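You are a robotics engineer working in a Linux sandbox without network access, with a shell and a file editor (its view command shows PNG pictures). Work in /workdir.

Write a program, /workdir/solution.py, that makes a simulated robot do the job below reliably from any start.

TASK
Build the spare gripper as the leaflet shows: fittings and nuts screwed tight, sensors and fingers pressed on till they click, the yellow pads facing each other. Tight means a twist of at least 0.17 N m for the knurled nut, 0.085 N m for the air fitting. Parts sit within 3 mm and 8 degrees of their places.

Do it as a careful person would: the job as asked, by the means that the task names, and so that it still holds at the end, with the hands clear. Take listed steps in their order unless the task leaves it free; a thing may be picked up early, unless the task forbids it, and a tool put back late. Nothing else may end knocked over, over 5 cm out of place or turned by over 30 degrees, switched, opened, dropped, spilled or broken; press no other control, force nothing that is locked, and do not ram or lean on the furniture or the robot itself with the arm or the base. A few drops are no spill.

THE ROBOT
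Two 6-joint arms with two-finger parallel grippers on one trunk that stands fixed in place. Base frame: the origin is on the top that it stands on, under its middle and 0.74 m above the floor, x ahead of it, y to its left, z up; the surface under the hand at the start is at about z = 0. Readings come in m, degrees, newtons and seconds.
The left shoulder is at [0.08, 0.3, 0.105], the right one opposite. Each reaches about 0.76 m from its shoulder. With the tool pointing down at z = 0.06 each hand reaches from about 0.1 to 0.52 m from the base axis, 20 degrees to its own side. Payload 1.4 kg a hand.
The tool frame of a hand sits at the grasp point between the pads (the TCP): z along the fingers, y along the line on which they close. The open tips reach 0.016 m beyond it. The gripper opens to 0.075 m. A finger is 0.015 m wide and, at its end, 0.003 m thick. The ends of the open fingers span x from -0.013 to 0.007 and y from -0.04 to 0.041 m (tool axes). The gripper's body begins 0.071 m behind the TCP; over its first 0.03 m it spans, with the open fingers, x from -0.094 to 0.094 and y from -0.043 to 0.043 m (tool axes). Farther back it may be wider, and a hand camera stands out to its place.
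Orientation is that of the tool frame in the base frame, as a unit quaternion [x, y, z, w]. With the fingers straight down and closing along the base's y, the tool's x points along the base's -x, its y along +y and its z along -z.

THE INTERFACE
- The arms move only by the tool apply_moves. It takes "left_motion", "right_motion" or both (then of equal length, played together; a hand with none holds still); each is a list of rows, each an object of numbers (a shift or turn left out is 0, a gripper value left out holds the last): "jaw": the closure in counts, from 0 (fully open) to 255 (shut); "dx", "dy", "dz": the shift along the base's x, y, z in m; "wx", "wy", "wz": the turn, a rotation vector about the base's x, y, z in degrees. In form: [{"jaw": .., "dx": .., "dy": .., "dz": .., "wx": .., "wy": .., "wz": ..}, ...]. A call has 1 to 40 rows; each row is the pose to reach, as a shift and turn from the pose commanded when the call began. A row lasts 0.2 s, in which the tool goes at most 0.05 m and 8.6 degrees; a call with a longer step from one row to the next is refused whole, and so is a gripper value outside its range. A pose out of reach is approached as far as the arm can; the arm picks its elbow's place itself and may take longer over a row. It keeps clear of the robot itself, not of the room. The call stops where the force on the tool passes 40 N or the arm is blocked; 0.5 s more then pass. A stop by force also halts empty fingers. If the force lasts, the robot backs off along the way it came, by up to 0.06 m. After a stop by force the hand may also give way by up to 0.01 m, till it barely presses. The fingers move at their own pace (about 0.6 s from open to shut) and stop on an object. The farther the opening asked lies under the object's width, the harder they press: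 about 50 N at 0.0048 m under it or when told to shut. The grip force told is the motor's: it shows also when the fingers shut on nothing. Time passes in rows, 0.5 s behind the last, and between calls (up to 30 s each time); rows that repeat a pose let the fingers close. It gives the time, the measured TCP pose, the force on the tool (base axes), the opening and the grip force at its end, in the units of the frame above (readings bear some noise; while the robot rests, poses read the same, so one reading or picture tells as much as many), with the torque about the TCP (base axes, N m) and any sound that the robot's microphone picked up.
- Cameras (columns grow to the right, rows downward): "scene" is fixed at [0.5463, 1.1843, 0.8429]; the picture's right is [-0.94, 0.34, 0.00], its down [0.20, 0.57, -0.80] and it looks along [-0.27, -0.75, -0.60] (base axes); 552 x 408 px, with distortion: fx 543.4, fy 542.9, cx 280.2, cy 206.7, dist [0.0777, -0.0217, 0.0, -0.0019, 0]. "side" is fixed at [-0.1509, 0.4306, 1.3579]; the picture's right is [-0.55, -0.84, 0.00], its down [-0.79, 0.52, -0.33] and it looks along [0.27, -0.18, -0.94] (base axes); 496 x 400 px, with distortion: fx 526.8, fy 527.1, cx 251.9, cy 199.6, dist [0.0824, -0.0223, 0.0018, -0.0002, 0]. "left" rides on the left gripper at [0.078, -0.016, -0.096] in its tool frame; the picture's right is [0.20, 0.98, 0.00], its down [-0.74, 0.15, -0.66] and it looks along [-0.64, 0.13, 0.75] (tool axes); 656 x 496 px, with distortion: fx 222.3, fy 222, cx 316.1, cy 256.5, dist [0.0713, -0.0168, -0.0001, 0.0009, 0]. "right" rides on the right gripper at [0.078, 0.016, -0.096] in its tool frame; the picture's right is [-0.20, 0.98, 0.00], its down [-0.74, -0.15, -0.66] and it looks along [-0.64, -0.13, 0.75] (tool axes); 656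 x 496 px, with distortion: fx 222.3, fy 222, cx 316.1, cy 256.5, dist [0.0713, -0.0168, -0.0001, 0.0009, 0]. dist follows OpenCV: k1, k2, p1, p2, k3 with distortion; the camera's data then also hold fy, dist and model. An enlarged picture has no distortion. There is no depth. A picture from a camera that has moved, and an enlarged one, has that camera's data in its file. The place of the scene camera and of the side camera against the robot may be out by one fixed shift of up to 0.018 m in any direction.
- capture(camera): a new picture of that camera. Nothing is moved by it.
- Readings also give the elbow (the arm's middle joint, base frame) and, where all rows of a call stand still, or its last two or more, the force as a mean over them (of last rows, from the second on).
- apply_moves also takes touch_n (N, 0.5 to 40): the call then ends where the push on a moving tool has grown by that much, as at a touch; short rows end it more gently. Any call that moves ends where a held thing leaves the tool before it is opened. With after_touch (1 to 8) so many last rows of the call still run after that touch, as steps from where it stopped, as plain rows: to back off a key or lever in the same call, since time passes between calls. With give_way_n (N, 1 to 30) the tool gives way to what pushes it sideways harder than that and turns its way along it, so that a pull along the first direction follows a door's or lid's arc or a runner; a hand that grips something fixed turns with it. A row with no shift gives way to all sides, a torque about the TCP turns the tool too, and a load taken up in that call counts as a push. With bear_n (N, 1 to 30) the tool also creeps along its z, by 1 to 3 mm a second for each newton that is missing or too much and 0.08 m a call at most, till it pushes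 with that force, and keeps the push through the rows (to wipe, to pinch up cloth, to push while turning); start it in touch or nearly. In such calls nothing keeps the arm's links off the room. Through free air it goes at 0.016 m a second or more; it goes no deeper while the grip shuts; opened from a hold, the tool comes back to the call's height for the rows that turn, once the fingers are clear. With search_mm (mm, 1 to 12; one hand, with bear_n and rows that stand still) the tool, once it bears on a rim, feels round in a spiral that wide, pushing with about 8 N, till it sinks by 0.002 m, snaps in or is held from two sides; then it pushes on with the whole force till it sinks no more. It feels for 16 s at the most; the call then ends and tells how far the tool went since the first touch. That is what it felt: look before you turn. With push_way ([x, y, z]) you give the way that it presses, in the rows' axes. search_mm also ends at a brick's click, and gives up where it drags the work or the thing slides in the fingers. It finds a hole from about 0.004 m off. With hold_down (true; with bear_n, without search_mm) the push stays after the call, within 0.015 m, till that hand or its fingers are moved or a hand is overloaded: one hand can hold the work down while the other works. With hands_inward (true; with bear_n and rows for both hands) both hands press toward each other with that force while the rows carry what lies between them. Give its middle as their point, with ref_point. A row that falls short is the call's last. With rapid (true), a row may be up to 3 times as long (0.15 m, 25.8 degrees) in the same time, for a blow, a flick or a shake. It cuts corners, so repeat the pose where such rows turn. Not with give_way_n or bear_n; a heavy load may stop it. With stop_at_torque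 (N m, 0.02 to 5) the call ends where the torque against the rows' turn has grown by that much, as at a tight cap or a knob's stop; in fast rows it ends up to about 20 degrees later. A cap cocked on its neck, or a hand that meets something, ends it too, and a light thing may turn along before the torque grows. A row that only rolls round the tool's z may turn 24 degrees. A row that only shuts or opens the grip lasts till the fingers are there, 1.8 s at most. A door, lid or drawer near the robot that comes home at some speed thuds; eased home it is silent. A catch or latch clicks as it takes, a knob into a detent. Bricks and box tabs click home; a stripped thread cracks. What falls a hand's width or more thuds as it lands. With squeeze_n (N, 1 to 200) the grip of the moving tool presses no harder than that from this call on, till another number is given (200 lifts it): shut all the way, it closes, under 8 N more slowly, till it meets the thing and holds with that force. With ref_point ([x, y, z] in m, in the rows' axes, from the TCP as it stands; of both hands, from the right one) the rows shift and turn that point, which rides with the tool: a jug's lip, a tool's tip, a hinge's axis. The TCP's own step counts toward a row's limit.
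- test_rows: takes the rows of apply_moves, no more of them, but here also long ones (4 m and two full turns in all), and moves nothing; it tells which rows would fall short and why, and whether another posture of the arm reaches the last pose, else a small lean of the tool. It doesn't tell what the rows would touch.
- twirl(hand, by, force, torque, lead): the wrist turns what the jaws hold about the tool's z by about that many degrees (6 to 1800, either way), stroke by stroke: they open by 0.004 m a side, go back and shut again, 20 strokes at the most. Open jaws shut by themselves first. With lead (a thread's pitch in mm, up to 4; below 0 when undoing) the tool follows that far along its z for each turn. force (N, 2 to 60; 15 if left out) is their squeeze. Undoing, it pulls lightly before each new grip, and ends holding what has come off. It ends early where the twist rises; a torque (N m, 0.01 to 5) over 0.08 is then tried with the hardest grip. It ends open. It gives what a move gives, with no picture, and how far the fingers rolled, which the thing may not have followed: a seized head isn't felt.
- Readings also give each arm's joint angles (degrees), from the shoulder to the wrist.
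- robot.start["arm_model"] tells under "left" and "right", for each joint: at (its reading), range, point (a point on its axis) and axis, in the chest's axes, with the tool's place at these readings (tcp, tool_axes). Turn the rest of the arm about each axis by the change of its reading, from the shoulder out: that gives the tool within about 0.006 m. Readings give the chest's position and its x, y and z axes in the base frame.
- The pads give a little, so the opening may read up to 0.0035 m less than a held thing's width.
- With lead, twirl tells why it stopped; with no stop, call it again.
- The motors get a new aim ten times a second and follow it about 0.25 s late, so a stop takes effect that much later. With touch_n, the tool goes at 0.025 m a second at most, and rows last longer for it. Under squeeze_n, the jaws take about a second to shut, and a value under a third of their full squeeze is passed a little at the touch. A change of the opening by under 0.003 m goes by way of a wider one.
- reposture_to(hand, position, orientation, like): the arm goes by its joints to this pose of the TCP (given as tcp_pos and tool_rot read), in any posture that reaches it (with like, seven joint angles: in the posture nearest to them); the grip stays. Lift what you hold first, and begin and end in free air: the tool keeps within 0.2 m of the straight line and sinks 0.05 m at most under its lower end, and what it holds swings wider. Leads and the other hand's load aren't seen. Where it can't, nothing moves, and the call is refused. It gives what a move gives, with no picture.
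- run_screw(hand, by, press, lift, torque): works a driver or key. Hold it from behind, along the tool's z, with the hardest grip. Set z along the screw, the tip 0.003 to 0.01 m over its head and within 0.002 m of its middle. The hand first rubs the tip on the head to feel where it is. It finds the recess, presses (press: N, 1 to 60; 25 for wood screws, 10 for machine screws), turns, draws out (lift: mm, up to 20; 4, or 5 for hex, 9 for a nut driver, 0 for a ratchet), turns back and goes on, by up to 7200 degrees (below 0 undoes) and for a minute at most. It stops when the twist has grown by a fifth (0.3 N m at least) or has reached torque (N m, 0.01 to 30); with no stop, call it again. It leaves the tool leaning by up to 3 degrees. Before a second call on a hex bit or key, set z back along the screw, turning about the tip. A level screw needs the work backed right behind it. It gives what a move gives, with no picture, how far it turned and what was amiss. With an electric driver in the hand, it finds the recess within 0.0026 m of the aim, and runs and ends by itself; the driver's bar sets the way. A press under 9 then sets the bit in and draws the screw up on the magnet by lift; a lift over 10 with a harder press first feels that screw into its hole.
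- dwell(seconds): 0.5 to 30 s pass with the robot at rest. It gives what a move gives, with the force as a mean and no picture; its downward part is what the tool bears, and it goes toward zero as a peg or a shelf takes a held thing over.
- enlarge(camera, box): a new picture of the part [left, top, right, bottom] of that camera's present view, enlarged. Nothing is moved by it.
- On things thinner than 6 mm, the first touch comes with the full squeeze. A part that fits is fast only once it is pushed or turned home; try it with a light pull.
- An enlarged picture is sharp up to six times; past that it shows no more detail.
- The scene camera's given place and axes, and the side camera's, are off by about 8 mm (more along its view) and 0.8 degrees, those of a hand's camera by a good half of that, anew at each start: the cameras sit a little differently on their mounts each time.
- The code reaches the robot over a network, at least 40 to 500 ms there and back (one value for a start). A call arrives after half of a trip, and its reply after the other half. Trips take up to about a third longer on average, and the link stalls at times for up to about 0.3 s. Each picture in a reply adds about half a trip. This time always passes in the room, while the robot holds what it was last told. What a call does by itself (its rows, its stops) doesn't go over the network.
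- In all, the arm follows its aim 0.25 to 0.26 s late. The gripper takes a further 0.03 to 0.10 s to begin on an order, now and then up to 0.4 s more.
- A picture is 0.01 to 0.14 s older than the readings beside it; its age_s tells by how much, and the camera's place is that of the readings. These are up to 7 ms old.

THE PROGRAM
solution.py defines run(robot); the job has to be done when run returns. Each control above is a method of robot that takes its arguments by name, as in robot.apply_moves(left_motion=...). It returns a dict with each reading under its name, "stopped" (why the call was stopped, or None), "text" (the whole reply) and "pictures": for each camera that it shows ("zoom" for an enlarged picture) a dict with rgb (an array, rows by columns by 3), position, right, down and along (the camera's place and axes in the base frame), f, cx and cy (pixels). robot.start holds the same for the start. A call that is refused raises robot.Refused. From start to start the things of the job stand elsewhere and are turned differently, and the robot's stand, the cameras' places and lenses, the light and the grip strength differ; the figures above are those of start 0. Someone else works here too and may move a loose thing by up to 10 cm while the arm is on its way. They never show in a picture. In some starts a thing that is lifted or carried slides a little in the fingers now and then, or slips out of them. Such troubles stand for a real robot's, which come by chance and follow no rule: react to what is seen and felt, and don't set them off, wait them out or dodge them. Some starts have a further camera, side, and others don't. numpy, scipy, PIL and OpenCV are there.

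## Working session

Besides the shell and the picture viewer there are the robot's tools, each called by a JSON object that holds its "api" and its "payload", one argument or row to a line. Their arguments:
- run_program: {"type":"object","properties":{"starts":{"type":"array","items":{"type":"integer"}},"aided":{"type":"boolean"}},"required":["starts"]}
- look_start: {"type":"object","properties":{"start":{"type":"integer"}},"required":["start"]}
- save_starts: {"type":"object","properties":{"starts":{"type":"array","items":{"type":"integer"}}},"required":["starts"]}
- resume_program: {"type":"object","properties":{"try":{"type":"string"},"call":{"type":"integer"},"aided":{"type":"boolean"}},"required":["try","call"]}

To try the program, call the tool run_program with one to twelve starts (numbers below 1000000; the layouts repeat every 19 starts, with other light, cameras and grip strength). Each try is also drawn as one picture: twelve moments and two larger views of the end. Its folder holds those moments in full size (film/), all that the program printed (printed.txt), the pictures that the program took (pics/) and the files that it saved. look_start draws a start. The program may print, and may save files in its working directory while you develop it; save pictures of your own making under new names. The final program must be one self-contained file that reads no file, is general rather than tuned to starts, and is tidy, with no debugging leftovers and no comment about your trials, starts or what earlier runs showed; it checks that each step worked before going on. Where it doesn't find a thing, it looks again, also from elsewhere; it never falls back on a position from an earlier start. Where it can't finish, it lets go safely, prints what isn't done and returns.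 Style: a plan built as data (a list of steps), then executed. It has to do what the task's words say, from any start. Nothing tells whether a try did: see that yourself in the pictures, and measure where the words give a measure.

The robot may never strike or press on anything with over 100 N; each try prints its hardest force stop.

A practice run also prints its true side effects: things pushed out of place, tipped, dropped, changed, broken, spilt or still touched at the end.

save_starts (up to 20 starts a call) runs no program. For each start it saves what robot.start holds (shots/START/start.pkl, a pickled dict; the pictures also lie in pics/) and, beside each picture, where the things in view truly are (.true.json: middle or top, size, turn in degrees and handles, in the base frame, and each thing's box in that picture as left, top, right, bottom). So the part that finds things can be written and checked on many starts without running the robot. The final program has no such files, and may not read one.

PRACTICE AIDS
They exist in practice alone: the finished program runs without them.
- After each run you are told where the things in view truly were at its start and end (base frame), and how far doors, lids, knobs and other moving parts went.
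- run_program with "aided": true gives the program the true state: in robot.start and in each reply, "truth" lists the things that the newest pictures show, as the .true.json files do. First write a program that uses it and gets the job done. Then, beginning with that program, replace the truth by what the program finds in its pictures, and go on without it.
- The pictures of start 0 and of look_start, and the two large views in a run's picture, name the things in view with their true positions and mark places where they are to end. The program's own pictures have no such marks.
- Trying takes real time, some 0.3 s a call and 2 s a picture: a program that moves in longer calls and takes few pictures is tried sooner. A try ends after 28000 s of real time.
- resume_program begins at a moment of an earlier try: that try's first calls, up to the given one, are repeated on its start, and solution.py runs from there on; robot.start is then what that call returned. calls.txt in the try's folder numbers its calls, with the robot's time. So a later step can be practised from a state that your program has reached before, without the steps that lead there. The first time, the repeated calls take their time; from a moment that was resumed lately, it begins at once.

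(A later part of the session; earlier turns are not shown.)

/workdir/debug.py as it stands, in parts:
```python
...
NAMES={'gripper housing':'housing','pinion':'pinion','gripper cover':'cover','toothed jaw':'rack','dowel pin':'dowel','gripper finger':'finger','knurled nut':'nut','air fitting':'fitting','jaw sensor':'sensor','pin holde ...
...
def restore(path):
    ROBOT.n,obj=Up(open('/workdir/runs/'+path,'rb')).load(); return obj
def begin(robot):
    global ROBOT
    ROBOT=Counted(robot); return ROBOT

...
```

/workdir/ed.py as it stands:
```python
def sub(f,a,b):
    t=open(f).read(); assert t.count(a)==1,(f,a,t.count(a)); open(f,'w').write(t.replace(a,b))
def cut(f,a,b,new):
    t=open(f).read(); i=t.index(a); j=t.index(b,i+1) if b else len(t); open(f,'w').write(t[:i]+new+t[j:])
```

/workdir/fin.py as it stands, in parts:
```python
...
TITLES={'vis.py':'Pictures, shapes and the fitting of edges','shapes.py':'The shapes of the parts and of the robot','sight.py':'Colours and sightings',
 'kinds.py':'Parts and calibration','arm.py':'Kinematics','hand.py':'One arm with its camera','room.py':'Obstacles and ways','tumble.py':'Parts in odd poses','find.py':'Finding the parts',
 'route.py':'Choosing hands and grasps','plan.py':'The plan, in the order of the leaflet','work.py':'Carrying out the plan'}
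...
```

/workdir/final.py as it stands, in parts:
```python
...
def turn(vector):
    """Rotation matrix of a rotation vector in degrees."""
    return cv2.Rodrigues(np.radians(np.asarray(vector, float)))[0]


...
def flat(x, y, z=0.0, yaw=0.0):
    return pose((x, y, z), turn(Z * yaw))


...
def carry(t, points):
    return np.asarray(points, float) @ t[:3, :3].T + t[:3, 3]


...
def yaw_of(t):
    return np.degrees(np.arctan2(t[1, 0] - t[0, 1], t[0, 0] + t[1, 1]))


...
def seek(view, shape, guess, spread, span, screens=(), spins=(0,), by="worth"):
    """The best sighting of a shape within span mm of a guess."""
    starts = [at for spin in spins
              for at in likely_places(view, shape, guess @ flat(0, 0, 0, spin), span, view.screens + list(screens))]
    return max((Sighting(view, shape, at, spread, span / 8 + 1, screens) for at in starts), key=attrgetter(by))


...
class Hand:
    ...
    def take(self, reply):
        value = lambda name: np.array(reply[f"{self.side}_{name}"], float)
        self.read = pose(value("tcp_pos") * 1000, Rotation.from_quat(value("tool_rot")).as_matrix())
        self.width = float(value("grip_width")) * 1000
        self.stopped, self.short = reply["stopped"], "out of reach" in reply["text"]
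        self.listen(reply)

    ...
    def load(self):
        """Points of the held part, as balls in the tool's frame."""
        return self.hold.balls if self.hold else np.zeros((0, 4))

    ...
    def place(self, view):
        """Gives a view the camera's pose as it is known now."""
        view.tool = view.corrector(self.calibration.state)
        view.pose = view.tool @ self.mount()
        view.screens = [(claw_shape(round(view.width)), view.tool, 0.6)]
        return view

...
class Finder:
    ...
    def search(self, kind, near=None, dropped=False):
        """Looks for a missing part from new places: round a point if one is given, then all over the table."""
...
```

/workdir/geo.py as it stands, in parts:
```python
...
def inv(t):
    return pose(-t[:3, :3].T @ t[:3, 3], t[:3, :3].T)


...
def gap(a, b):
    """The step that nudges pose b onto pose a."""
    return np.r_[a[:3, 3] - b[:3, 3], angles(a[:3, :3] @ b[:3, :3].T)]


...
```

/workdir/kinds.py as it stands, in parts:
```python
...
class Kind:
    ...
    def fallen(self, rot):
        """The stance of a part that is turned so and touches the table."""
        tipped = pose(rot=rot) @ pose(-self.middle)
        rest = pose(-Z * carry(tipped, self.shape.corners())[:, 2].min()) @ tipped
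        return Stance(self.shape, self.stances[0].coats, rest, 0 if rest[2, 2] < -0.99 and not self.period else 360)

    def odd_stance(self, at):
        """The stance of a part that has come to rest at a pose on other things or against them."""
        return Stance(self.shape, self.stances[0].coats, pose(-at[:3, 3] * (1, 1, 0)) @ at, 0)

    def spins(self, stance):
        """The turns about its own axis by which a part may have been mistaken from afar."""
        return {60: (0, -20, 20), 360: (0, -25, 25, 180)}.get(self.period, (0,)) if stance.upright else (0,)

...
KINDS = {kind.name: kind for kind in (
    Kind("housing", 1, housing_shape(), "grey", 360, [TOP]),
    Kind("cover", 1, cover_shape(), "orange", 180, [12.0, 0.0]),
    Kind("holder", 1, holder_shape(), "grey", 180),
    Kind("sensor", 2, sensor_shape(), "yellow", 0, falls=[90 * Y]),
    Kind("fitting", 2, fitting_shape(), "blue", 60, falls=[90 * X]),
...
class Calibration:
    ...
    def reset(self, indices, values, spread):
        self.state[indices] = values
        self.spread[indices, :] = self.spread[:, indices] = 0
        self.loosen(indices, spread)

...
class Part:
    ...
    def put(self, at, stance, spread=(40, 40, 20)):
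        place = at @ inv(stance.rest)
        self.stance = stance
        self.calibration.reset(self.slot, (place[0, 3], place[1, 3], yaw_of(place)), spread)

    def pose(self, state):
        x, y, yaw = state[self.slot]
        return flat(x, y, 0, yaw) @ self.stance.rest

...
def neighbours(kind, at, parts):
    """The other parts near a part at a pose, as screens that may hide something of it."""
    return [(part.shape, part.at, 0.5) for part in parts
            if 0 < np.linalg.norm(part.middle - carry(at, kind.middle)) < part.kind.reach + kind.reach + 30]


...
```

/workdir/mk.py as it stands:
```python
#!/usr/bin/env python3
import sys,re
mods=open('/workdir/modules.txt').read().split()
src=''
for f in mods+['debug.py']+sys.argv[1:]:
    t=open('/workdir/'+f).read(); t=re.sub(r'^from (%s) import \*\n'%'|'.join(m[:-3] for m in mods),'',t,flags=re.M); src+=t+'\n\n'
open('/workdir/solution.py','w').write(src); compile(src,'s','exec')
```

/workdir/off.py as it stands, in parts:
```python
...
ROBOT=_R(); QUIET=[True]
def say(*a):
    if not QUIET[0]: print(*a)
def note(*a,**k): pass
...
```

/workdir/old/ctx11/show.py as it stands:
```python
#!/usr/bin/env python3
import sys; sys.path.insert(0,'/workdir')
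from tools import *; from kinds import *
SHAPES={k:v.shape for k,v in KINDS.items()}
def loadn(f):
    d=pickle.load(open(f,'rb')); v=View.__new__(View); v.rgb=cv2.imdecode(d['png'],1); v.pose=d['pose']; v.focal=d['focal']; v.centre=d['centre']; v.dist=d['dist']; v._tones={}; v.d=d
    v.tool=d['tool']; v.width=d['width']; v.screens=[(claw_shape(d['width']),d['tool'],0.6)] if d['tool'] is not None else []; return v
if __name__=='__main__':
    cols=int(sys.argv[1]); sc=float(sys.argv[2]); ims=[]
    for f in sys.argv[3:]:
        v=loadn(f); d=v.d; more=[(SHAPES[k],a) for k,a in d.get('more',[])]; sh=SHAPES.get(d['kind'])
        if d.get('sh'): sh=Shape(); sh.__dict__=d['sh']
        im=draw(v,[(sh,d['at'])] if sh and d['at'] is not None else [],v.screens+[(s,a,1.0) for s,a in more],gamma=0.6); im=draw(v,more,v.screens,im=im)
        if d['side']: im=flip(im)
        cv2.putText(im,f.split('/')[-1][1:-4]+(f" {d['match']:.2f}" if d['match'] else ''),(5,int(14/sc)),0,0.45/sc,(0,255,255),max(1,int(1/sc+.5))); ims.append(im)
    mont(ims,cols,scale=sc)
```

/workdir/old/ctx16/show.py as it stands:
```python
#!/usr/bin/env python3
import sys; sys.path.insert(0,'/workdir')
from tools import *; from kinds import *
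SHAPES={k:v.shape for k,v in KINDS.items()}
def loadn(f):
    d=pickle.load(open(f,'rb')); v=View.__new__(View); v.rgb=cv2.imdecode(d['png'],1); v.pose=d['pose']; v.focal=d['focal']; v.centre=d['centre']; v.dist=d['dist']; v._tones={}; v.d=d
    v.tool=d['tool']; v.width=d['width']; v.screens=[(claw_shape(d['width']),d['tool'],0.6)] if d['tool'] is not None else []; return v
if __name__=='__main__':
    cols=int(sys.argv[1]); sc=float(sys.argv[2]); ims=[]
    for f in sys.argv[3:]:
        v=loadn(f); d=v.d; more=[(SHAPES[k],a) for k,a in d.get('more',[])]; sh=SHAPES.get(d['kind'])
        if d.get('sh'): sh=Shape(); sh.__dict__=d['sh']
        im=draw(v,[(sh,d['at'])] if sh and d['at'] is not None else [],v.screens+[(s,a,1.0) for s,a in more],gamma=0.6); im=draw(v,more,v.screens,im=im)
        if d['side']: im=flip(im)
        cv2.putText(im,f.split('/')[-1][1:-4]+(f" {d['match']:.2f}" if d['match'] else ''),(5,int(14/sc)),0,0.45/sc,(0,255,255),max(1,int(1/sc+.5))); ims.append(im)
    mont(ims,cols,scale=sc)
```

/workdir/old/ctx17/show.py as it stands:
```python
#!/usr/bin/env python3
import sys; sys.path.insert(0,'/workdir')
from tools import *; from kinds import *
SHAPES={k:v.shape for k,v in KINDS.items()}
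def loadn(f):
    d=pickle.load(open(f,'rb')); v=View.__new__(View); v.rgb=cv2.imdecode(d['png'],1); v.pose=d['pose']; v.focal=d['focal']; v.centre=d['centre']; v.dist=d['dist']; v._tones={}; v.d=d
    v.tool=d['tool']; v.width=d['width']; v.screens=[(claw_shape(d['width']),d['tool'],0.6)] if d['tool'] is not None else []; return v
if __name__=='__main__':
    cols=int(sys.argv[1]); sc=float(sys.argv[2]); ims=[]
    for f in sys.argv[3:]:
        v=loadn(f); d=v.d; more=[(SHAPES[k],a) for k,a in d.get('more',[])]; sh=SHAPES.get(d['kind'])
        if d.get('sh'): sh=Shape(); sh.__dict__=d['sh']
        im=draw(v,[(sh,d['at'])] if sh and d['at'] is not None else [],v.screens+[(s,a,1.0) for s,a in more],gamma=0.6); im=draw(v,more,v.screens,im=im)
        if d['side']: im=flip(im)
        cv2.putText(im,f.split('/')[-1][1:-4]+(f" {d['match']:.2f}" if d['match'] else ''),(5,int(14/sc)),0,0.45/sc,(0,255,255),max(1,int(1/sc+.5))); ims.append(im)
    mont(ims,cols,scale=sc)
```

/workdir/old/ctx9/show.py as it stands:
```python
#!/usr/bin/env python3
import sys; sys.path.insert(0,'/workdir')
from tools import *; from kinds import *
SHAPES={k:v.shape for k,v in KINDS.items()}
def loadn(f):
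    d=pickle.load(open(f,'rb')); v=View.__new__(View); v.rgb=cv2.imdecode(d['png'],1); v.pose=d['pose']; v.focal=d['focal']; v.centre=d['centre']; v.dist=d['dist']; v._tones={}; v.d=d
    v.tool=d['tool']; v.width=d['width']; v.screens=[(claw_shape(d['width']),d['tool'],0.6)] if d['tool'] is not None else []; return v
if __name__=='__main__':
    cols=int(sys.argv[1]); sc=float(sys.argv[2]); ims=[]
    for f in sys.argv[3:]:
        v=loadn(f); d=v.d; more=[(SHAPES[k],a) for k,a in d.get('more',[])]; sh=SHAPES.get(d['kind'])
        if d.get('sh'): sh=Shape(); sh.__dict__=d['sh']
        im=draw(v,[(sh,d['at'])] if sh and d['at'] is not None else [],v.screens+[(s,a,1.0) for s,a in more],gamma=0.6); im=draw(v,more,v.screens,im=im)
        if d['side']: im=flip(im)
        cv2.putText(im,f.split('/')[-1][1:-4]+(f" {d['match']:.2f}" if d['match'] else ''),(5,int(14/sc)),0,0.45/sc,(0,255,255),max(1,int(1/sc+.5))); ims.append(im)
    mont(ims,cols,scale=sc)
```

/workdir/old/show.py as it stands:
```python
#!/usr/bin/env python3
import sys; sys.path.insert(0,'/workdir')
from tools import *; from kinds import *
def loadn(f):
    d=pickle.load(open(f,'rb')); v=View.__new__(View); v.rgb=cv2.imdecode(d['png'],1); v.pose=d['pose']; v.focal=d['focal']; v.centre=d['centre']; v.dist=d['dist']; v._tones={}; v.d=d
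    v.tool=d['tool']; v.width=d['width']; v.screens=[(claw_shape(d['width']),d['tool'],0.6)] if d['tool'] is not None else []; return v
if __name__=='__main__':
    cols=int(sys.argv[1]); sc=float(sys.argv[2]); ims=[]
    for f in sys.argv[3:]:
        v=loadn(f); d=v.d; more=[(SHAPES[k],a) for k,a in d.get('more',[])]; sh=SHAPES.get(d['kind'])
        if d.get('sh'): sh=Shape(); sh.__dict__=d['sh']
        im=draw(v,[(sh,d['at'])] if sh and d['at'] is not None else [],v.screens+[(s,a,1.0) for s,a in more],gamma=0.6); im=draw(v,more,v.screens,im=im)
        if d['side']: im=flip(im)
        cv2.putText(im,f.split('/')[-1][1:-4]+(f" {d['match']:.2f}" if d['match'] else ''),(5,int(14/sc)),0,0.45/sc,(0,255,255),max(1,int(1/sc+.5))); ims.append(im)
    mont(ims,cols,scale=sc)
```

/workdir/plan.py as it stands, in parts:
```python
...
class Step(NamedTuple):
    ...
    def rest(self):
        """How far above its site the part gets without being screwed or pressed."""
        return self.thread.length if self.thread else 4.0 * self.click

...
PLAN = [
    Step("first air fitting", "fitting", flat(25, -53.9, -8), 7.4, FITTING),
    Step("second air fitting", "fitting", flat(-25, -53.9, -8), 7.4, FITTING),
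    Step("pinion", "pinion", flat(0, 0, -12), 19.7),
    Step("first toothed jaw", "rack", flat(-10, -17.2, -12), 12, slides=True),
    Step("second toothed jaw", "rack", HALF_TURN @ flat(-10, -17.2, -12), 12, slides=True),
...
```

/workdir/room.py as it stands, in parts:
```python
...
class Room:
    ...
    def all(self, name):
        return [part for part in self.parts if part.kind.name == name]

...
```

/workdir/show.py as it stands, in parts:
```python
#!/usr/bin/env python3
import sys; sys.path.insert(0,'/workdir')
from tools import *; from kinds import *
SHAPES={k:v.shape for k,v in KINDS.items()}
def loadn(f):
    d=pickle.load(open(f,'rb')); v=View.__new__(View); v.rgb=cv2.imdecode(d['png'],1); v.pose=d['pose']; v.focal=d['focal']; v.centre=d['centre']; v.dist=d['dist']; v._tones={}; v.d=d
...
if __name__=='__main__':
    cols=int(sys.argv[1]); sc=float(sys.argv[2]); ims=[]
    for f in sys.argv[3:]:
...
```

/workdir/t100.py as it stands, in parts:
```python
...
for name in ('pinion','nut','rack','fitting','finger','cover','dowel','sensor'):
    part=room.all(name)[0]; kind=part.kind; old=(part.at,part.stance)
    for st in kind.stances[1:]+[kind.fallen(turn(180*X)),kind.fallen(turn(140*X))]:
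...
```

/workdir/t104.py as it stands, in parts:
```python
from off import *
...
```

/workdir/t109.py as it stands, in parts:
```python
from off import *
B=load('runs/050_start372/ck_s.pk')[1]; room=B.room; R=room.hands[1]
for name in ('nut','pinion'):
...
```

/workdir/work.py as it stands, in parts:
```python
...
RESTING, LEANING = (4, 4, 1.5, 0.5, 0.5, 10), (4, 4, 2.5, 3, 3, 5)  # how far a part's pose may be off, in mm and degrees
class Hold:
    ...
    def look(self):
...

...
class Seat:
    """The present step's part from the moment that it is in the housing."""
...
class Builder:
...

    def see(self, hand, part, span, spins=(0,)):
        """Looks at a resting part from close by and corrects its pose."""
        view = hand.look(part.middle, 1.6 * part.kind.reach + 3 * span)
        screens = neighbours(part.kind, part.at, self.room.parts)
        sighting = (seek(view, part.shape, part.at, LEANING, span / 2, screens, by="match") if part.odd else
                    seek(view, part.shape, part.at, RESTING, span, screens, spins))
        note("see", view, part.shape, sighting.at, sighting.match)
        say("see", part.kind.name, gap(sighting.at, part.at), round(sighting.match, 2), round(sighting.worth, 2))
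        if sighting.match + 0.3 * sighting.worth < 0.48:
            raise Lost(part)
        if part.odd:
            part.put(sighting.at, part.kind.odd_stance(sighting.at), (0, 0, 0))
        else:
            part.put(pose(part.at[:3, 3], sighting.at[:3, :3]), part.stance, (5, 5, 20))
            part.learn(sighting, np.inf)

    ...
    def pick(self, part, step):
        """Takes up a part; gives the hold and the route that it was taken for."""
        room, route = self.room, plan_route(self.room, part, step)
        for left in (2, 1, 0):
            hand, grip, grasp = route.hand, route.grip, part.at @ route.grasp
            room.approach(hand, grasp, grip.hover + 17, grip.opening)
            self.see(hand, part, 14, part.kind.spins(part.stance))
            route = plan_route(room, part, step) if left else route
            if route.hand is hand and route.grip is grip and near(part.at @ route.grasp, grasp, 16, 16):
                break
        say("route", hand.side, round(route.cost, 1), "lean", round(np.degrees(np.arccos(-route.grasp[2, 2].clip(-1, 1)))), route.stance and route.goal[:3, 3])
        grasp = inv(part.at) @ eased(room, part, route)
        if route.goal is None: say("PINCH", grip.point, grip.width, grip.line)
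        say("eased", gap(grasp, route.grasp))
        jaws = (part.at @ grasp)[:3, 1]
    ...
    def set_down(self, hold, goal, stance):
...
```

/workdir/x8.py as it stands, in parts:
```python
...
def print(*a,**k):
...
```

```bash
cd /workdir && head -62 runs/051_start372/log.txt | cut -c1-210
```

```text
[0 0s] ===== second knurled nut
[0 0s] CHECKPOINT 9
[0 0s] travel right 1 35.9 [ 344.2  -341.24   90.81]
[2 650s] travel right 1 39.4 [ 502.39 -305.09  118.77]
[4 653s] travel right 1 84.4 [ 422.17 -366.7   192.56]
[6 659s] travel right 1 72.4 [ 423.8 -268.7  138.1]
[8 665s] found nut 2 [ 421.27 -304.35    8.9 ] 0 0.74 true [-2.3  5.4] yaw 162.0 tilt 180
[8 665s] travel right 1 6.9 [ 411.19 -304.34   60.14]
[10 670s] see nut [-0.61  0.84  1.21 -0.2  -1.    1.2 ] 0.62 0.62
[10 670s] route right 92.0 lean 134 [ 250.  -233.9   12.1]
[10 670s] eased [ 0.  0.  0.  0.  0. -0.]
[13 673s] see nut [-1.16  0.06  0.28 -0.26 -0.7  -0.04] 0.58 0.56
[13 673s] at grasp [-0.92  0.14 -1.62 -0.03  0.31  0.18] true [-2.5  4.7] yaw 162.0 tilt 180
[14 674s] gripped p [ 412.7  -303.38   16.76] lag [0.5 0.6 0.9] f [-0.8  1.   0.4] tq [-0.02  0.01 -0.05] w 22.5 g 54 
[17 676s] held 0.59 news [ 0.3  -0.29 -0.41  0.5   0.99 -0.52] surprise 2.0 taken [ 0.46 -0.23 -0.61  0.21  0.79 -0.73]
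[17 676s] travel right 1 2.5 [ 250.31 -232.66   45.48]
[19 682s] held 0.58 news [ 0.47 -0.21 -0.59  0.5   1.57 -0.53] surprise 2.9 taken [ 0.48 -0.18 -0.6   0.2   1.25 -0.73]
[21 684s] set down [ 1.42 -0.87  1.57 -0.37 -0.18 -0.04]
[25 688s] travel right 22 0.2 [ 251.42 -237.96   64.17]
[27 697s] see nut [-6.41  8.91 -2.35 -0.47  0.   -0.09] 0.57 0.62
[27 697s] route right 44.7 lean 45 [250. -60.   0.]
[27 697s] eased [ 0.  0.  0. -0. -0. -0.]
[30 700s] see nut [-0.17  2.93 -0.9  -0.13 -0.    0.51] 0.57 0.58
[31 701s] at grasp [ 0.58  0.76 -0.06  0.29 -0.01  0.29] true [-1.5  1.7] yaw 180.0 tilt 90
[32 702s] gripped p [ 245.05 -233.29   18.9 ] lag [-0.   0.1  0.2] f [ 0.7 -0.6  0.8] tq [-0.04  0.04 -0.03] w 22.1 g 54 
[35 704s] held 0.64 news [-0.1   0.06  1.42 -0.41  1.17 -0.42] surprise 2.4 taken [ 0.37  0.04  0.48 -0.04  0.55 -0.17]
[35 704s] travel right 10 1.2 [251.99 -67.25  46.98]
[37 711s] held 0.68 news [-2.34 -1.23  4.63  1.38 -0.08  1.4 ] surprise 9.7 taken [ 0.08 -0.29  1.17  0.12 -0.23  0.4 ]
[40 714s] set down [-0.28  1.66  6.92  0.67  0.18  0.08]
[44 718s] travel right 1 13.6 [ 225. -320.  165.]
[45 722s] travel left 1 5.1 [249.72 -58.34  69.  ]
[47 726s] see nut [-0.32  0.6  -8.18  0.3   0.47  0.28] 0.71 0.74
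[47 726s] route left -4.8 lean 0 None
[47 726s] eased [ 0.  0.  0.  0.  0. -0.]
[50 728s] see nut [ 1.8  -2.21 -7.25 -0.16 -0.25  0.22] 0.67 0.6
[51 729s] at grasp [-0.62  0.13 -0.23  0.1  -0.11  0.05] true [1.8 1.1] yaw -57.0 tilt 180
[52 730s] gripped p [245.88 -56.34  24.33] lag [0.2 0.1 1.5] f [ 0.4 -0.2 -0.5] tq [ 0.01  0.   -0.02] w 22.1 g 54 
[55 732s] held 0.59 news [-3.2   0.07  6.3   1.51  2.   -0.01] surprise 18.4 taken [ 0.02 -0.4   0.8   0.49  1.39  0.04]
[55 732s] travel left 7 4.2 [291.93 171.83 107.04]
[57 737s] housing [ 0.47  1.49  1.55  0.11  0.12 -0.08] 0.72
[57 737s] held 0.66 news [-3.51  0.28  6.87 -0.14  2.8  -0.01] surprise 15.4 taken [-0.19 -0.35  0.66 -0.48  1.04  0.03]
[63 742s] housing [-0.62  0.1   0.01  0.01  0.1  -0.09] 0.73
[63 742s] held 0.67 news [-2.71  0.14  4.96 -0.19  0.26 -0.  ] surprise 6.8 taken [ 0.02 -0.3   0.49 -0.41  0.17  0.03]
[63 742s] range nut -2.66 [-3.58 -2.85 11.34]
[67 745s] housing [ 0.06 -0.15  0.42 -0.22 -0.09 -0.04] 0.73
[67 745s] held 0.66 news [-2.59  0.1   4.71 -0.05  0.16 -0.  ] surprise 6.3 taken [ 0.01 -0.29  0.47 -0.36  0.12  0.02]
[70 748s] try 0 settled [0.17 0.17 1.07] landed [-0.   -0.12 13.61] end [-0.   -0.12 13.61 -0.75  0.06 -0.16] f [-1.   0.9  4.9] 
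[72 750s] housing [-1.01 -1.13  0.29  0.13 -0.03 -0.22] 0.73
[72 750s] held 0.67 news [-2.62  0.04  4.7   0.04  0.05 -0.  ] surprise 6.5 taken [-0.02 -0.31  0.48 -0.37  0.07  0.02]
[75 753s] try 1 settled [-0.24  0.12 -0.64] landed [ 0.01  0.16 13.07] end [ 0.01  0.16 13.07 -0.31  0.35  0.08] f [-1.8  1.1  5.4] 
[80 756s] housing [-0.    0.37 -0.49 -0.06  0.06  0.02] 0.73
[80 756s] held 0.67 news [-2.7   0.08  4.89  0.08  0.18 -0.  ] surprise 6.8 taken [-0.01 -0.3   0.49 -0.35  0.11  0.02]
[82 759s] try 2 settled [ 0.09 -0.03 -1.05] landed [ 0.57 -0.37 13.65] end [ 0.57 -0.37 13.65 -1.05  0.22  0.03] f [-1.   0.8  7.8] 
[84 760s] housing [ 0.81  0.56  0.06 -0.01 -0.07  0.07] 0.73
[84 760s] held 0.66 news [-2.72  0.14  4.81 -0.14 -0.02  0.  ] surprise 6.4 taken [-0.02 -0.29  0.47 -0.37  0.07  0.02]
[87 764s] try 3 settled [ 0.48 -0.29 -0.44] landed [-0.72 -0.89 13.73] end [-0.72 -0.89 13.73 -0.67  0.1  -0.03] f [-0.9  0.5  4.6] 
[90 766s] housing [ 0.12 -0.37 -0.23  0.09 -0.01 -0.01] 0.72
[90 766s] held 0.66 news [-2.61  0.05  4.79  0.03  0.21 -0.  ] surprise 6.8 taken [ 0.01 -0.32  0.49 -0.38  0.13  0.02]
[97 772s] try 4 settled [-0.86  0.88 -0.99] landed [ 1.4   0.27 13.74] end [ 1.4   0.27 13.74 -0.75  0.32 -0.28] f [-2.   0.5  3.7] 
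[100 775s] housing [ 0.38  0.81 -0.22 -0.08  0.08  0.17] 0.74
[100 775s] held 0.67 news [-2.64  0.01  4.69  0.12  0.01 -0.  ] surprise 6.6 taken [-0.04 -0.32  0.48 -0.38  0.06  0.02]
[100 775s] range nut -2.44 [-5.06 -3.54 11.56]
```

View /workdir/runs/051_start372/film.png

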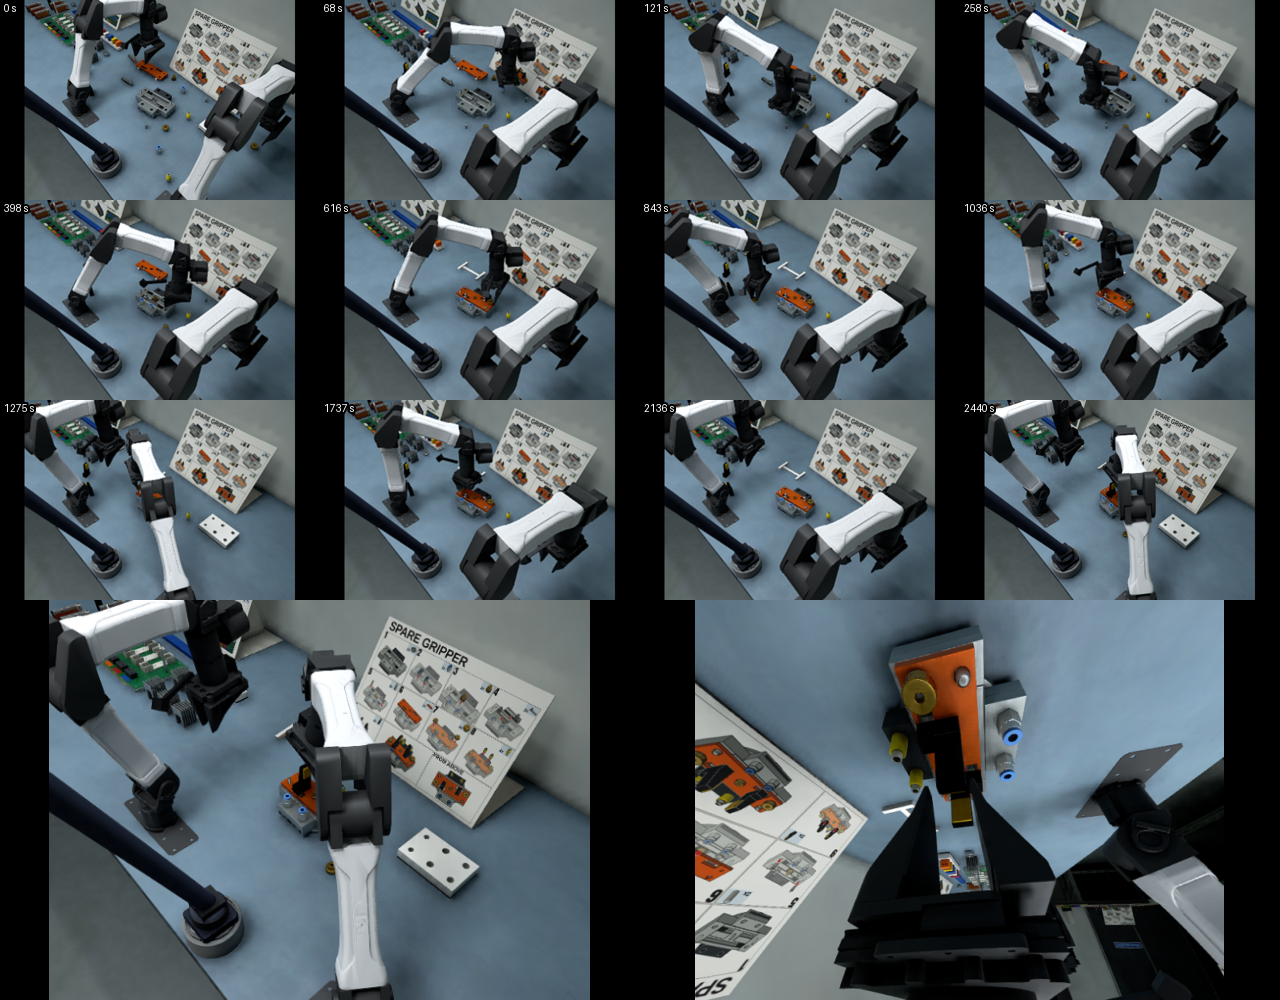

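```bash
cd /workdir && export OMP_NUM_THREADS=1 && ls runs/051_start372/n*.pkl | sort -V | head -18 | tr '\n' ' '; ./show.py 4 0.5 $(ls runs/051_start372/n*.pkl | sort -V | sed -n 5,16p); grep -n "=====" runs/051_start372/log.txt; sed -n '/===== first finger/,$p' runs/051_start372/log.txt | grep -v -E "housing|held|travel|see |eased" | cut -c1-170
```

```text
runs/051_start372/n0008_over1.pkl runs/051_start372/n0008_over2.pkl runs/051_start372/n0008_over3.pkl runs/051_start372/n0008_over4.pkl runs/051_start372/n0010_see.pkl runs/051_start372/n0013_see.pkl runs/051_start372/n0017_held.pkl runs/051_start372/n0019_held.pkl runs/051_start372/n0027_see.pkl runs/051_start372/n0030_see.pkl runs/051_start372/n0035_held.pkl runs/051_start372/n0037_held.pkl runs/051_start372/n0047_see.pkl runs/051_start372/n0050_see.pkl runs/051_start372/n0055_held.pkl runs/051_start372/n0057_held.pkl runs/051_start372/n0057_housing.pkl runs/051_start372/n0063_held.pkl 1:[0 0s] ===== second knurled nut
750:[1558 2136s] ===== first sensor
777:[1600 2192s] ===== second sensor
811:[1655 2259s] ===== first finger
854:[1739 2344s] ===== second finger
[1655 2259s] ===== first finger
[1655 2259s] CHECKPOINT 12
[1661 2272s] route left -2.2 lean 0 None
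[1664 2275s] at grasp [-0.54 -0.08 -1.12  0.11  0.09  0.41] true [1.5 2.7] yaw -65.0 tilt 0
[1665 2276s] gripped p [205.56 482.19  40.72] lag [-0.   0.2  0.2] f [-1. -1.  1.] tq [-0.01  0.01  0.02] w 20.5 g 54 
[1681 2292s] try 0 settled [-0.24  0.13  0.53] landed [-0.19 -0.89  9.01] end [-0.01  0.3   0.01  0.01 -0.27  0.24] f [ 1.8 -2.9  1.5] 
[1682 2294s] press 8 [-1.2 -0.1  6.6] heard: snap
[1685 2296s] centre [-1.67  1.22 -0.09] 0.54 TRUE [-236.4 -123.1  -48. ] yaw -120 tilt 0 H [0.313, 0.107] -82.0
[1692 2302s] centre [-1.33  0.13 -0.23] 0.69 TRUE [-236.4 -123.1  -48. ] yaw -120 tilt 0 H [0.313, 0.107] -82.0
[1699 2307s] centre [-1.27  0.11 -0.28] 0.69 TRUE [-236.4 -123.1  -48. ] yaw -120 tilt 0 H [0.313, 0.107] -82.0
[1706 2312s] centre [-0.6   0.82 -0.05] 0.65 TRUE [-236.4 -123.1  -48. ] yaw -120 tilt 0 H [0.313, 0.107] -82.0
[1708 2314s] INJECT doubt
[1708 2314s] TROUBLE injected doubt in ['mount', 'check']
[1723 2331s] centre [-1.24 -0.07 -0.08] 0.75 TRUE [-236.4 -123.1  -48. ] yaw -120 tilt 0 H [0.313, 0.107] -82.0
[1730 2337s] centre [-0.99  0.28 -0.27] 0.76 TRUE [-236.4 -123.1  -48. ] yaw -120 tilt 0 H [0.313, 0.107] -82.0
[1736 2341s] centre [ 0.89 -0.23 -0.15] 0.77 TRUE [-236.4 -123.1  -48. ] yaw -120 tilt 0 H [0.313, 0.107] -82.0
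[1739 2344s] CHECK finger [ 0.99 -0.26 -0.18] 0.77 TRUE [-236.4 -123.1  -48. ] yaw -120 tilt 0 H [0.313, 0.107] -82.0
[1739 2344s] ===== second finger
[1739 2344s] CHECKPOINT 13
[1741 2348s] route left 92.6 lean 25 None
[1741 2348s] PINCH (2.8, 7.85, 55) 15 [1. 0. 0.]
[1746 2353s] at grasp [ 0.12  0.5  -0.05  0.07 -0.17 -0.67] true [-1.5  2.9] yaw 158.0 tilt 0
[1747 2354s] gripped p [146.81 354.97  64.3 ] lag [ 0.6 -0.2  0.8] f [-0.3  0.5  2.4] tq [ 0.12 -0.12 -0.03] w 15.0 g 54 
[1755 2363s] set down [-1.03  0.14  0.78 -0.04  0.28 -0.07]
[1761 2372s] route left -1.0 lean 0 None
[1765 2375s] at grasp [ 0.21  0.08 -0.37  0.07 -0.15 -0.06] true [-42.3 130.3] yaw 158.0 tilt 0
[1766 2376s] gripped p [182.33 227.17  39.97] lag [-0.3 -0.1  0.1] f [-0.2 -0.4  0.4] tq [-0.01  0.03  0.02] w 20.4 g 54 
[1778 2389s] try 0 settled [-0.36  0.3   0.17] landed [-0.69 -0.57  9.52] end [-0.07 -0.44 -0.07 -0.32  0.3   0.03] f [ 1.7 -1.8  2.3] 
[1779 2392s] press 8 [ 2.7 -2.8  7. ] heard: snap
[1782 2394s] centre [-1.53 -0.49 -0.45] 0.71 TRUE [-306.6 -138.9  -48. ] yaw 60 tilt 0 H [0.313, 0.107] -82.0
[1789 2399s] centre [-1.69  0.11 -0.19] 0.68 TRUE [-306.6 -138.9  -48. ] yaw 60 tilt 0 H [0.313, 0.107] -82.0
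[1796 2405s] centre [-1.51 -0.29 -0.37] 0.7 TRUE [-306.6 -138.9  -48. ] yaw 60 tilt 0 H [0.313, 0.107] -82.0
[1803 2410s] centre [-1.05 -0.38 -0.33] 0.71 TRUE [-306.6 -138.9  -48. ] yaw 60 tilt 0 H [0.313, 0.107] -82.0
[1810 2416s] centre [-0.73 -0.05 -0.19] 0.72 TRUE [-306.6 -138.9  -48. ] yaw 60 tilt 0 H [0.313, 0.107] -82.0
[1812 2418s] INJECT doubt
[1812 2418s] TROUBLE injected doubt in ['mount', 'check']
[1829 2438s] centre [-0.85  0.28  0.3 ] 0.61 TRUE [-306.6 -138.9  -48. ] yaw 60 tilt 0 H [0.313, 0.107] -82.0
[1832 2440s] CHECK finger [-0.97  0.16 -0.03] 0.73 TRUE [-306.6 -138.9  -48. ] yaw 60 tilt 0 H [0.313, 0.107] -82.0
```

View /workdir/v/a.png

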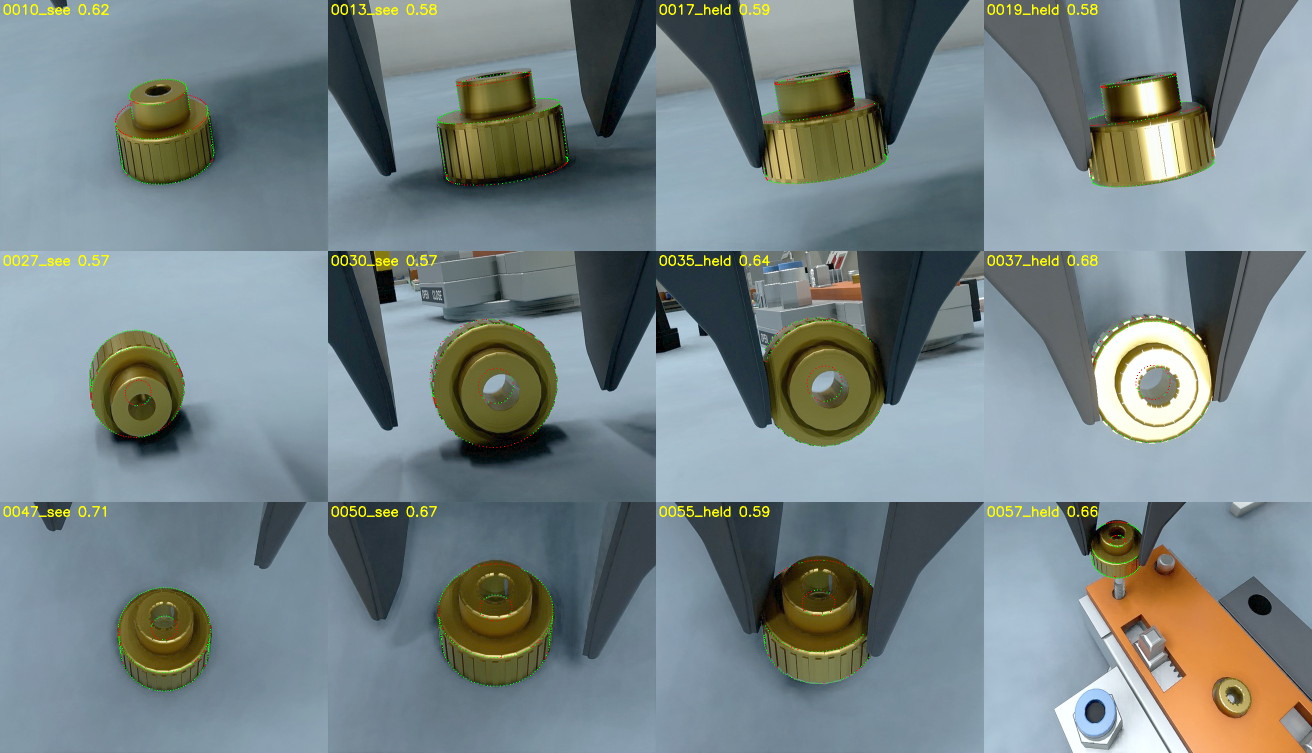

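```bash
cd /workdir && export OMP_NUM_THREADS=1 && grep -n "def yaw_of" -A4 geo.py && python - <<'E'
import glob,re,numpy as np
for kind in ('nut','pinion'):
    z=[]
    for f in glob.glob('runs/03[4-9]*/log.txt')+glob.glob('runs/04*/log.txt'):
        for l in open(f):
            m=re.search(r'\] see '+kind+r' \[(.*?)\] (\S+)',l)
            if m and float(m[2])>0.4: z.append(float(m[1].split()[2]))
    print(kind,len(z),np.percentile(z,[0,1,5,50,95,100]).round(1))
print([l.split(']')[1].split()[-4]+'/'+l.split()[-2] for l in open('runs/051_start372/log.txt') if '] see nut' in l])
E
cat show.py | head -20
```

```text
61:def yaw_of(t):
62-    return np.degrees(np.arctan2(t[1, 0] - t[0, 1], t[0, 0] + t[1, 1]))
63-
64-
65-def squared(matrix):
nut 157 [-8.7 -8.  -3.2 -1.6  0.7  2.5]
pinion 83 [-2.4 -2.4  0.3  2.2  4.1  6. ]
['1.21/0.62', '0.28/0.58', '-2.35/0.57', '-0.9/0.57', '-8.18/0.71', '-7.25/0.67', '-8.96/0.71', '-8.15/0.68', '-8.68/0.74', '-8.3/0.68', '-9.31/0.71', '-8.59/0.68', '-6.17/0.55', '-2.34/0.42', '-8.55/0.56', '-6.31/0.47', '-8.65/0.55', '-5.3/0.43', '-10.06/0.73', '-8.93/0.66', '-8.94/0.71', '-8.31/0.68', '-7.8/0.52', '-4.81/0.44', '-7.3/0.56', '-6.12/0.46', '-9.61/0.72', '-9.32/0.69']
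#!/usr/bin/env python3
import sys; sys.path.insert(0,'/workdir')
from tools import *; from kinds import *
SHAPES={k:v.shape for k,v in KINDS.items()}
def loadn(f):
    d=pickle.load(open(f,'rb')); v=View.__new__(View); v.rgb=cv2.imdecode(d['png'],1); v.pose=d['pose']; v.focal=d['focal']; v.centre=d['centre']; v.dist=d['dist']; v._tones={}; v.d=d
    v.tool=d['tool']; v.width=d['width']; v.screens=[(claw_shape(d['width']),d['tool'],0.6)] if d['tool'] is not None else []; return v
if __name__=='__main__':
    cols=int(sys.argv[1]); sc=float(sys.argv[2]); ims=[]
    for f in sys.argv[3:]:
        v=loadn(f); d=v.d; more=[(SHAPES[k],a) for k,a in d.get('more',[])]; sh=SHAPES.get(d['kind'])
        if d.get('sh'): sh=Shape(); sh.__dict__=d['sh']
        im=draw(v,[(sh,d['at'])] if sh and d['at'] is not None else [],v.screens+[(s,a,1.0) for s,a in more],gamma=0.6); im=draw(v,more,v.screens,im=im)
        if d['side']: im=flip(im)
        cv2.putText(im,f.split('/')[-1][1:-4]+(f" {d['match']:.2f}" if d['match'] else ''),(5,int(14/sc)),0,0.45/sc,(0,255,255),max(1,int(1/sc+.5))); ims.append(im)
    mont(ims,cols,scale=sc)
```

```bash
cd /workdir && export OMP_NUM_THREADS=1 && cat > t110.py <<'E'
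from show import *
import glob,time
fs=[f for r in ('036','051','046','039') for f in sorted(glob.glob(f'runs/{r}_*/n*_see.pkl'))][int(sys.argv[1])::2]
t=time.time(); out=[]
for f in fs:
    d=pickle.load(open(f,'rb'))
    if d['kind'] not in('nut','pinion') or abs(d['at'][2,2])<0.9 or d['match']<0.4: continue
    v=loadn(f); k=KINDS[d['kind']]; m=carry(d['at'],k.middle); r=[]
    for s in (k.stances[0],k.stances[2]):
        g=flat(m[0],m[1],0,0)@s.rest; x=seek(v,k.shape,g,(4,4,1.5,.5,.5,10),8,by='match'); r+=[x.match,gap(x.at,g)[2]]
    out.append((round(r[0]-0.04*abs(r[1])-r[2]+0.04*abs(r[3]),2),d['kind'],f[5:-8],np.round(r,2).tolist()))
out.sort()
print(len(out),time.time()-t)
for o in out:
    if '051' not in o[2] and o[0]<0.15: print(*o)
print('051',[float(o[0]) for o in out if '051' in o[2]])
E
(timeout 200 python t110.py 0 & timeout 200 python t110.py 1; wait)
```

```text
81 6.237889528274536
-0.24 nut 046_start306/n0207 [0.57, -5.88, 0.61, 0.91]
-0.12 pinion 046_start305/n0205 [0.27, 1.04, 0.54, 4.66]
-0.02 nut 039_start344/n0215 [0.23, -1.1, 0.21, -0.3]
-0.02 nut 039_start346/n0536 [0.29, -3.45, 0.23, 1.55]
0.06 nut 039_start346/n0544 [0.26, -0.13, 0.21, -0.43]
0.09 nut 039_start346/n0548 [0.28, 0.88, 0.19, -0.95]
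0.12 nut 039_start346/n0520 [0.28, -0.31, 0.17, -0.6]
0.14 nut 039_start346/n0528 [0.34, -0.45, 0.2, 0.29]
0.14 nut 039_start347/n0246 [0.37, 0.29, 0.27, -1.27]
051 [-0.43, -0.42, -0.4, -0.39, -0.35, -0.27, -0.27, -0.24, -0.24, -0.24, -0.22, -0.21, -0.2, 0.24, 0.26]
80 6.493982315063477
-0.32 nut 046_start306/n0204 [0.64, -6.87, 0.7, -0.39]
-0.32 pinion 046_start305/n0209 [0.25, 2.82, 0.47, 0.51]
-0.1 nut 039_start344/n0218 [0.17, -0.89, 0.23, -0.01]
-0.02 nut 039_start347/n0242 [0.29, 1.71, 0.29, -1.19]
0.06 nut 039_start346/n0532 [0.27, -1.41, 0.23, -1.88]
0.06 nut 039_start346/n0546 [0.28, -2.2, 0.2, 1.76]
0.07 nut 036_start314/n0567 [0.72, -3.16, 0.53, -0.22]
0.09 nut 039_start347/n0249 [0.19, -0.0, 0.19, -2.4]
0.12 nut 036_start311/n0467 [0.7, -3.43, 0.55, 2.78]
0.12 nut 039_start346/n0524 [0.32, -0.67, 0.21, 0.79]
0.12 nut 039_start347/n0184 [0.66, -2.88, 0.52, 2.29]
0.13 nut 036_start314/n0447 [0.63, -2.52, 0.49, 2.27]
0.14 nut 036_start308/n0581 [0.56, -1.93, 0.45, 2.74]
051 [-0.51, -0.38, -0.3, -0.3, -0.29, -0.28, -0.27, -0.27, -0.27, -0.26, -0.25, -0.23, -0.12, 0.34, 0.42]
```

```bash
cd /workdir && export OMP_NUM_THREADS=1 && sed -i "s/if '051' not in o\[2\] and o\[0\]<0.15/if '051' in o[2] and o[0]>0/" t110.py && (python t110.py 0 & python t110.py 1; wait) | grep n0; python - <<'E'
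from ed import *
sub('kinds.py','''        place = at @ inv(stance.rest)
        self.stance = stance
        self.calibration.reset(self.slot, (place[0, 3], place[1, 3], yaw_of(place)), spread)
''','''        """Has the part rest at a pose; the heading of a lying one is that of its axis, however it is rolled."""
        place, (axis, rest) = at @ inv(stance.rest), (complex(*frame[:2, 2]) for frame in (at, stance.rest))
        yaw = np.angle(axis / rest, deg=True) if abs(rest) > 0.5 else yaw_of(place)
        self.stance = stance
        self.calibration.reset(self.slot, (place[0, 3], place[1, 3], yaw), spread)
''')
sub('kinds.py','''    def spins(self, stance):''','''    def inverses(self, stance):
        """The stances in which the part is the other way up."""
        return [other for other in self.stances if stance in self.stances and other.rest[2, 2] * stance.rest[2, 2] < -0.9]

    def spins(self, stance):''')
cut('work.py',"    def see(self, hand, part, span, spins=(0,)):",'        note("see"','''    def see(self, hand, part, span, anew=False):
        """Looks at a resting part from close by and corrects its pose; anew, also which way round and up it is."""
        view = hand.look(part.middle, 1.6 * part.kind.reach + 3 * span)
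        screens = neighbours(part.kind, part.at, self.room.parts)
        sighting = (seek(view, part.shape, part.at, LEANING, span / 2, screens, by="match") if part.odd else
                    seek(view, part.shape, part.at, RESTING, span, screens, part.kind.spins(part.stance) if anew else (0,)))
        for stance in part.kind.inverses(part.stance) if anew else ():
            other = seek(view, part.shape, flat(*sighting.at[:2, 3], 0, 0) @ stance.rest, RESTING, 8, screens, by="match")
            sunk = abs(sighting.at[2, 3] - part.at[2, 3]) - abs(other.at[2, 3] - stance.rest[2, 3])
            say("inverse", round(other.match, 2), round(other.match - sighting.match + 0.04 * sunk, 2))
            if other.match > max(sighting.match + 0.15 - 0.04 * sunk, 0.45):
                part.put(other.at, stance)
                sighting = other
''')
sub('work.py',"self.see(hand, part, 14, part.kind.spins(part.stance))","self.see(hand, part, 14, anew=left > 0)")
E
sed -n '/def see(/,/def see_housing/p' work.py; cat > x16.py <<'E'
def where(kind):
    ROBOT.capture(camera='scene')
    return [(np.round(np.multiply(t['centre'],1000)).tolist(),t['yaw'],t['tilt']) for t in ROBOT.truth if NAMES.get(t['name'])==kind]
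def run(robot):
    robot=begin(robot); B=restore('050_start372/ck_s.pk'); room=B.room; ROBOT.n=0
    for h in room.hands: h.take(robot.start); h.aim=h.read; h.hold=None
    for s in PLAN[:9]:
        part=room.all(s.kind)[0]; room.parts.remove(part); Seat(part,s,room.housing,None)
    part=room.all('nut')[0]; part.put(flat(421,-304,0,0),part.kind.stances[0],(5,5,10)); step=B.step=PLAN[9]
    for i in range(4):
        hold,route=B.pick(part,step)
        if not route.stance: break
        B.set_down(hold,route.goal,route.stance); say('PUT',part.middle,part.kind.stances.index(part.stance))
    print(where('nut'))
E
./mk.py x16.py; cat > t111.py <<'E'
from off import *
B=load('runs/050_start372/ck_s.pk')[1]; room=B.room; r=np.random.default_rng(0); worst=0
for p in room.parts:
    for s in p.kind.stances+[p.kind.fallen(turn(140*X)),p.kind.odd_stance(flat(100,50,20,30)@pose(rot=turn(60*Y)))]:
        for i in range(5):
            at=flat(*r.uniform(0,300,2),0,r.uniform(-180,180))@s.rest
            roll=flat(0,0,0,180 if p.kind.period in(0,60) and s in p.kind.stances and abs(s.rest[2,2])<.5 else 0)
            p.put(at@roll,s); worst=max(worst,np.abs(gap(p.at,at)).max())
print(worst)
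E
python t111.py; sed -i 's/^part=room.all(.pinion.)\[0\];/B.step=PLAN[2]; &/' t104.py; python t104.py | tail -15; sed -i 's/    part=room.all(name)\[0\]; kind/    B.step=next(s for s in PLAN if s.kind==name); part=room.all(name)[0]; kind/' t100.py; timeout 100 python t100.py | head -24
```

```text
0.24 nut 036_start306/n0513 [0.72, -2.51, 0.51, 3.37]
0.26 nut 036_start307/n0514 [0.64, -1.81, 0.49, 4.27]
0.34 nut 036_start307/n0517 [0.7, -0.91, 0.54, 5.3]
0.42 nut 036_start306/n0516 [0.67, -0.68, 0.45, 5.66]
    def see(self, hand, part, span, anew=False):
        """Looks at a resting part from close by and corrects its pose; anew, also which way round and up it is."""
        view = hand.look(part.middle, 1.6 * part.kind.reach + 3 * span)
        screens = neighbours(part.kind, part.at, self.room.parts)
        sighting = (seek(view, part.shape, part.at, LEANING, span / 2, screens, by="match") if part.odd else
                    seek(view, part.shape, part.at, RESTING, span, screens, part.kind.spins(part.stance) if anew else (0,)))
        for stance in part.kind.inverses(part.stance) if anew else ():
            other = seek(view, part.shape, flat(*sighting.at[:2, 3], 0, 0) @ stance.rest, RESTING, 8, screens, by="match")
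            sunk = abs(sighting.at[2, 3] - part.at[2, 3]) - abs(other.at[2, 3] - stance.rest[2, 3])
            say("inverse", round(other.match, 2), round(other.match - sighting.match + 0.04 * sunk, 2))
            if other.match > max(sighting.match + 0.15 - 0.04 * sunk, 0.45):
                part.put(other.at, stance)
                sighting = other
        note("see", view, part.shape, sighting.at, sighting.match)
        say("see", part.kind.name, gap(sighting.at, part.at), round(sighting.match, 2), round(sighting.worth, 2))
        if sighting.match + 0.3 * sighting.worth < 0.48:
            raise Lost(part)
        if part.odd:
            part.put(sighting.at, part.kind.odd_stance(sighting.at), (0, 0, 0))
        else:
            part.put(pose(part.at[:3, 3], sighting.at[:3, :3]), part.stance, (5, 5, 20))
            part.learn(sighting, np.inf)

    def see_housing(self, hand, guess, site, span, size=160, stir=1.5):
5.684341886080802e-14
(126, 371) 113.71890838674513 False [ 64. 227.  28.  34.  -7.   9.] (array([-2.67]), array([13.13]))
   -> [130. 165.  13.] 0 polar [-68. 288.  28.  35.   4.  -5.]
1.7942156799999998
(135, 360) 65.22437589298895 False [ 63. 166.  30.  13.  -7.  26.] (array([-0.58]), array([13.63]))
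   -> [130. 165.  13.] 0 polar [-32. 172.  30.   7. -13.  61.]
1.7988859690000005
(150, 340) 54.05419144222354 False [ 36. 232.  28.  35.  -5.   7.] (array([4.84]), array([13.13]))
   -> [130. 165.  13.] 0 polar [-68. 288.  28.  35.   4.  -5.]
1.7591901400000003
(120, 390) 65.32341680671435 False [ 50. 263.  27.  45.   3.  -3.] (array([2.66]), array([6.59]))
   -> [130. 165.  13.] 0 polar [-115.  193.   27.   33.   33.  -40.]
1.7499595290000007
(160, 300) 16.859184178268837 False [ 28. 163.  30.  13.  -8.  31.] (array([3.93]), array([13.63]))
   -> [130. 165.  13.] 0 polar [-32. 172.  30.   7. -13.  61.]
1.7107195799999992
housing [360]; cover [180, 180]; holder [180]; sensor [0, 360]; fitting [0, 360]; nut [0, 360, 0]; pinion [0, 360, 0]; finger [360, 360, 360, 360]; rack [360, 360, 360]; dowel [0, 360]; 
pinion tilt 90.0   -> [ 250. -225.   10.] 1 slant 0.0
pinion tilt 180.0   -> [ 250. -225.   13.] 2 slant 0.0
pinion tilt 180.0   -> [ 250. -225.   13.] 2 slant 0.0
pinion tilt 140.0   -> [ 250. -225.   13.] 2 slant 40.0
nut tilt 90.0   -> [ 250. -225.   12.] 1 slant 1.0
nut tilt 180.0   -> [ 250. -225.    9.] 2 slant 0.0
nut tilt 180.0   -> [ 250. -225.    9.] 2 slant 0.0
nut tilt 140.0   -> [ 250. -225.    9.] 2 slant 25.0
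rack tilt 90.0   -> [ 250. -225.    7.] 1 slant 35.0
rack tilt 90.0   -> [ 250. -225.    7.] 2 slant 15.0
rack tilt 180.0   -> [ 250. -225.   18.] 3 slant 0.0
rack tilt 140.0   -> [ 250. -225.   16.] 3 slant 40.0
fitting tilt 90.0   -> [ 250. -225.    9.] 1 slant 0.0
fitting tilt 180.0   -> [ 250. -225.   17.] 2 slant 0.0
fitting tilt 140.0   -> [ 250. -225.   18.] 2 slant 15.0
finger tilt 90.0   -> [ 250. -225.   10.] 1 slant 25.0
finger tilt 90.0   -> [ 250. -225.   10.] 2 slant 0.0
finger tilt 90.0   -> [ 250. -225.   19.] 3 slant 0.0
finger tilt 180.0   -> [ 265. -120.   34.] 4 slant 0.0
finger tilt 140.0   -> [ 250. -225.   28.] 4 slant 15.0
cover tilt 0.0   -> [ 235. -165.    4.] 1 slant 25.0
cover no pinch
cover no pinch
```

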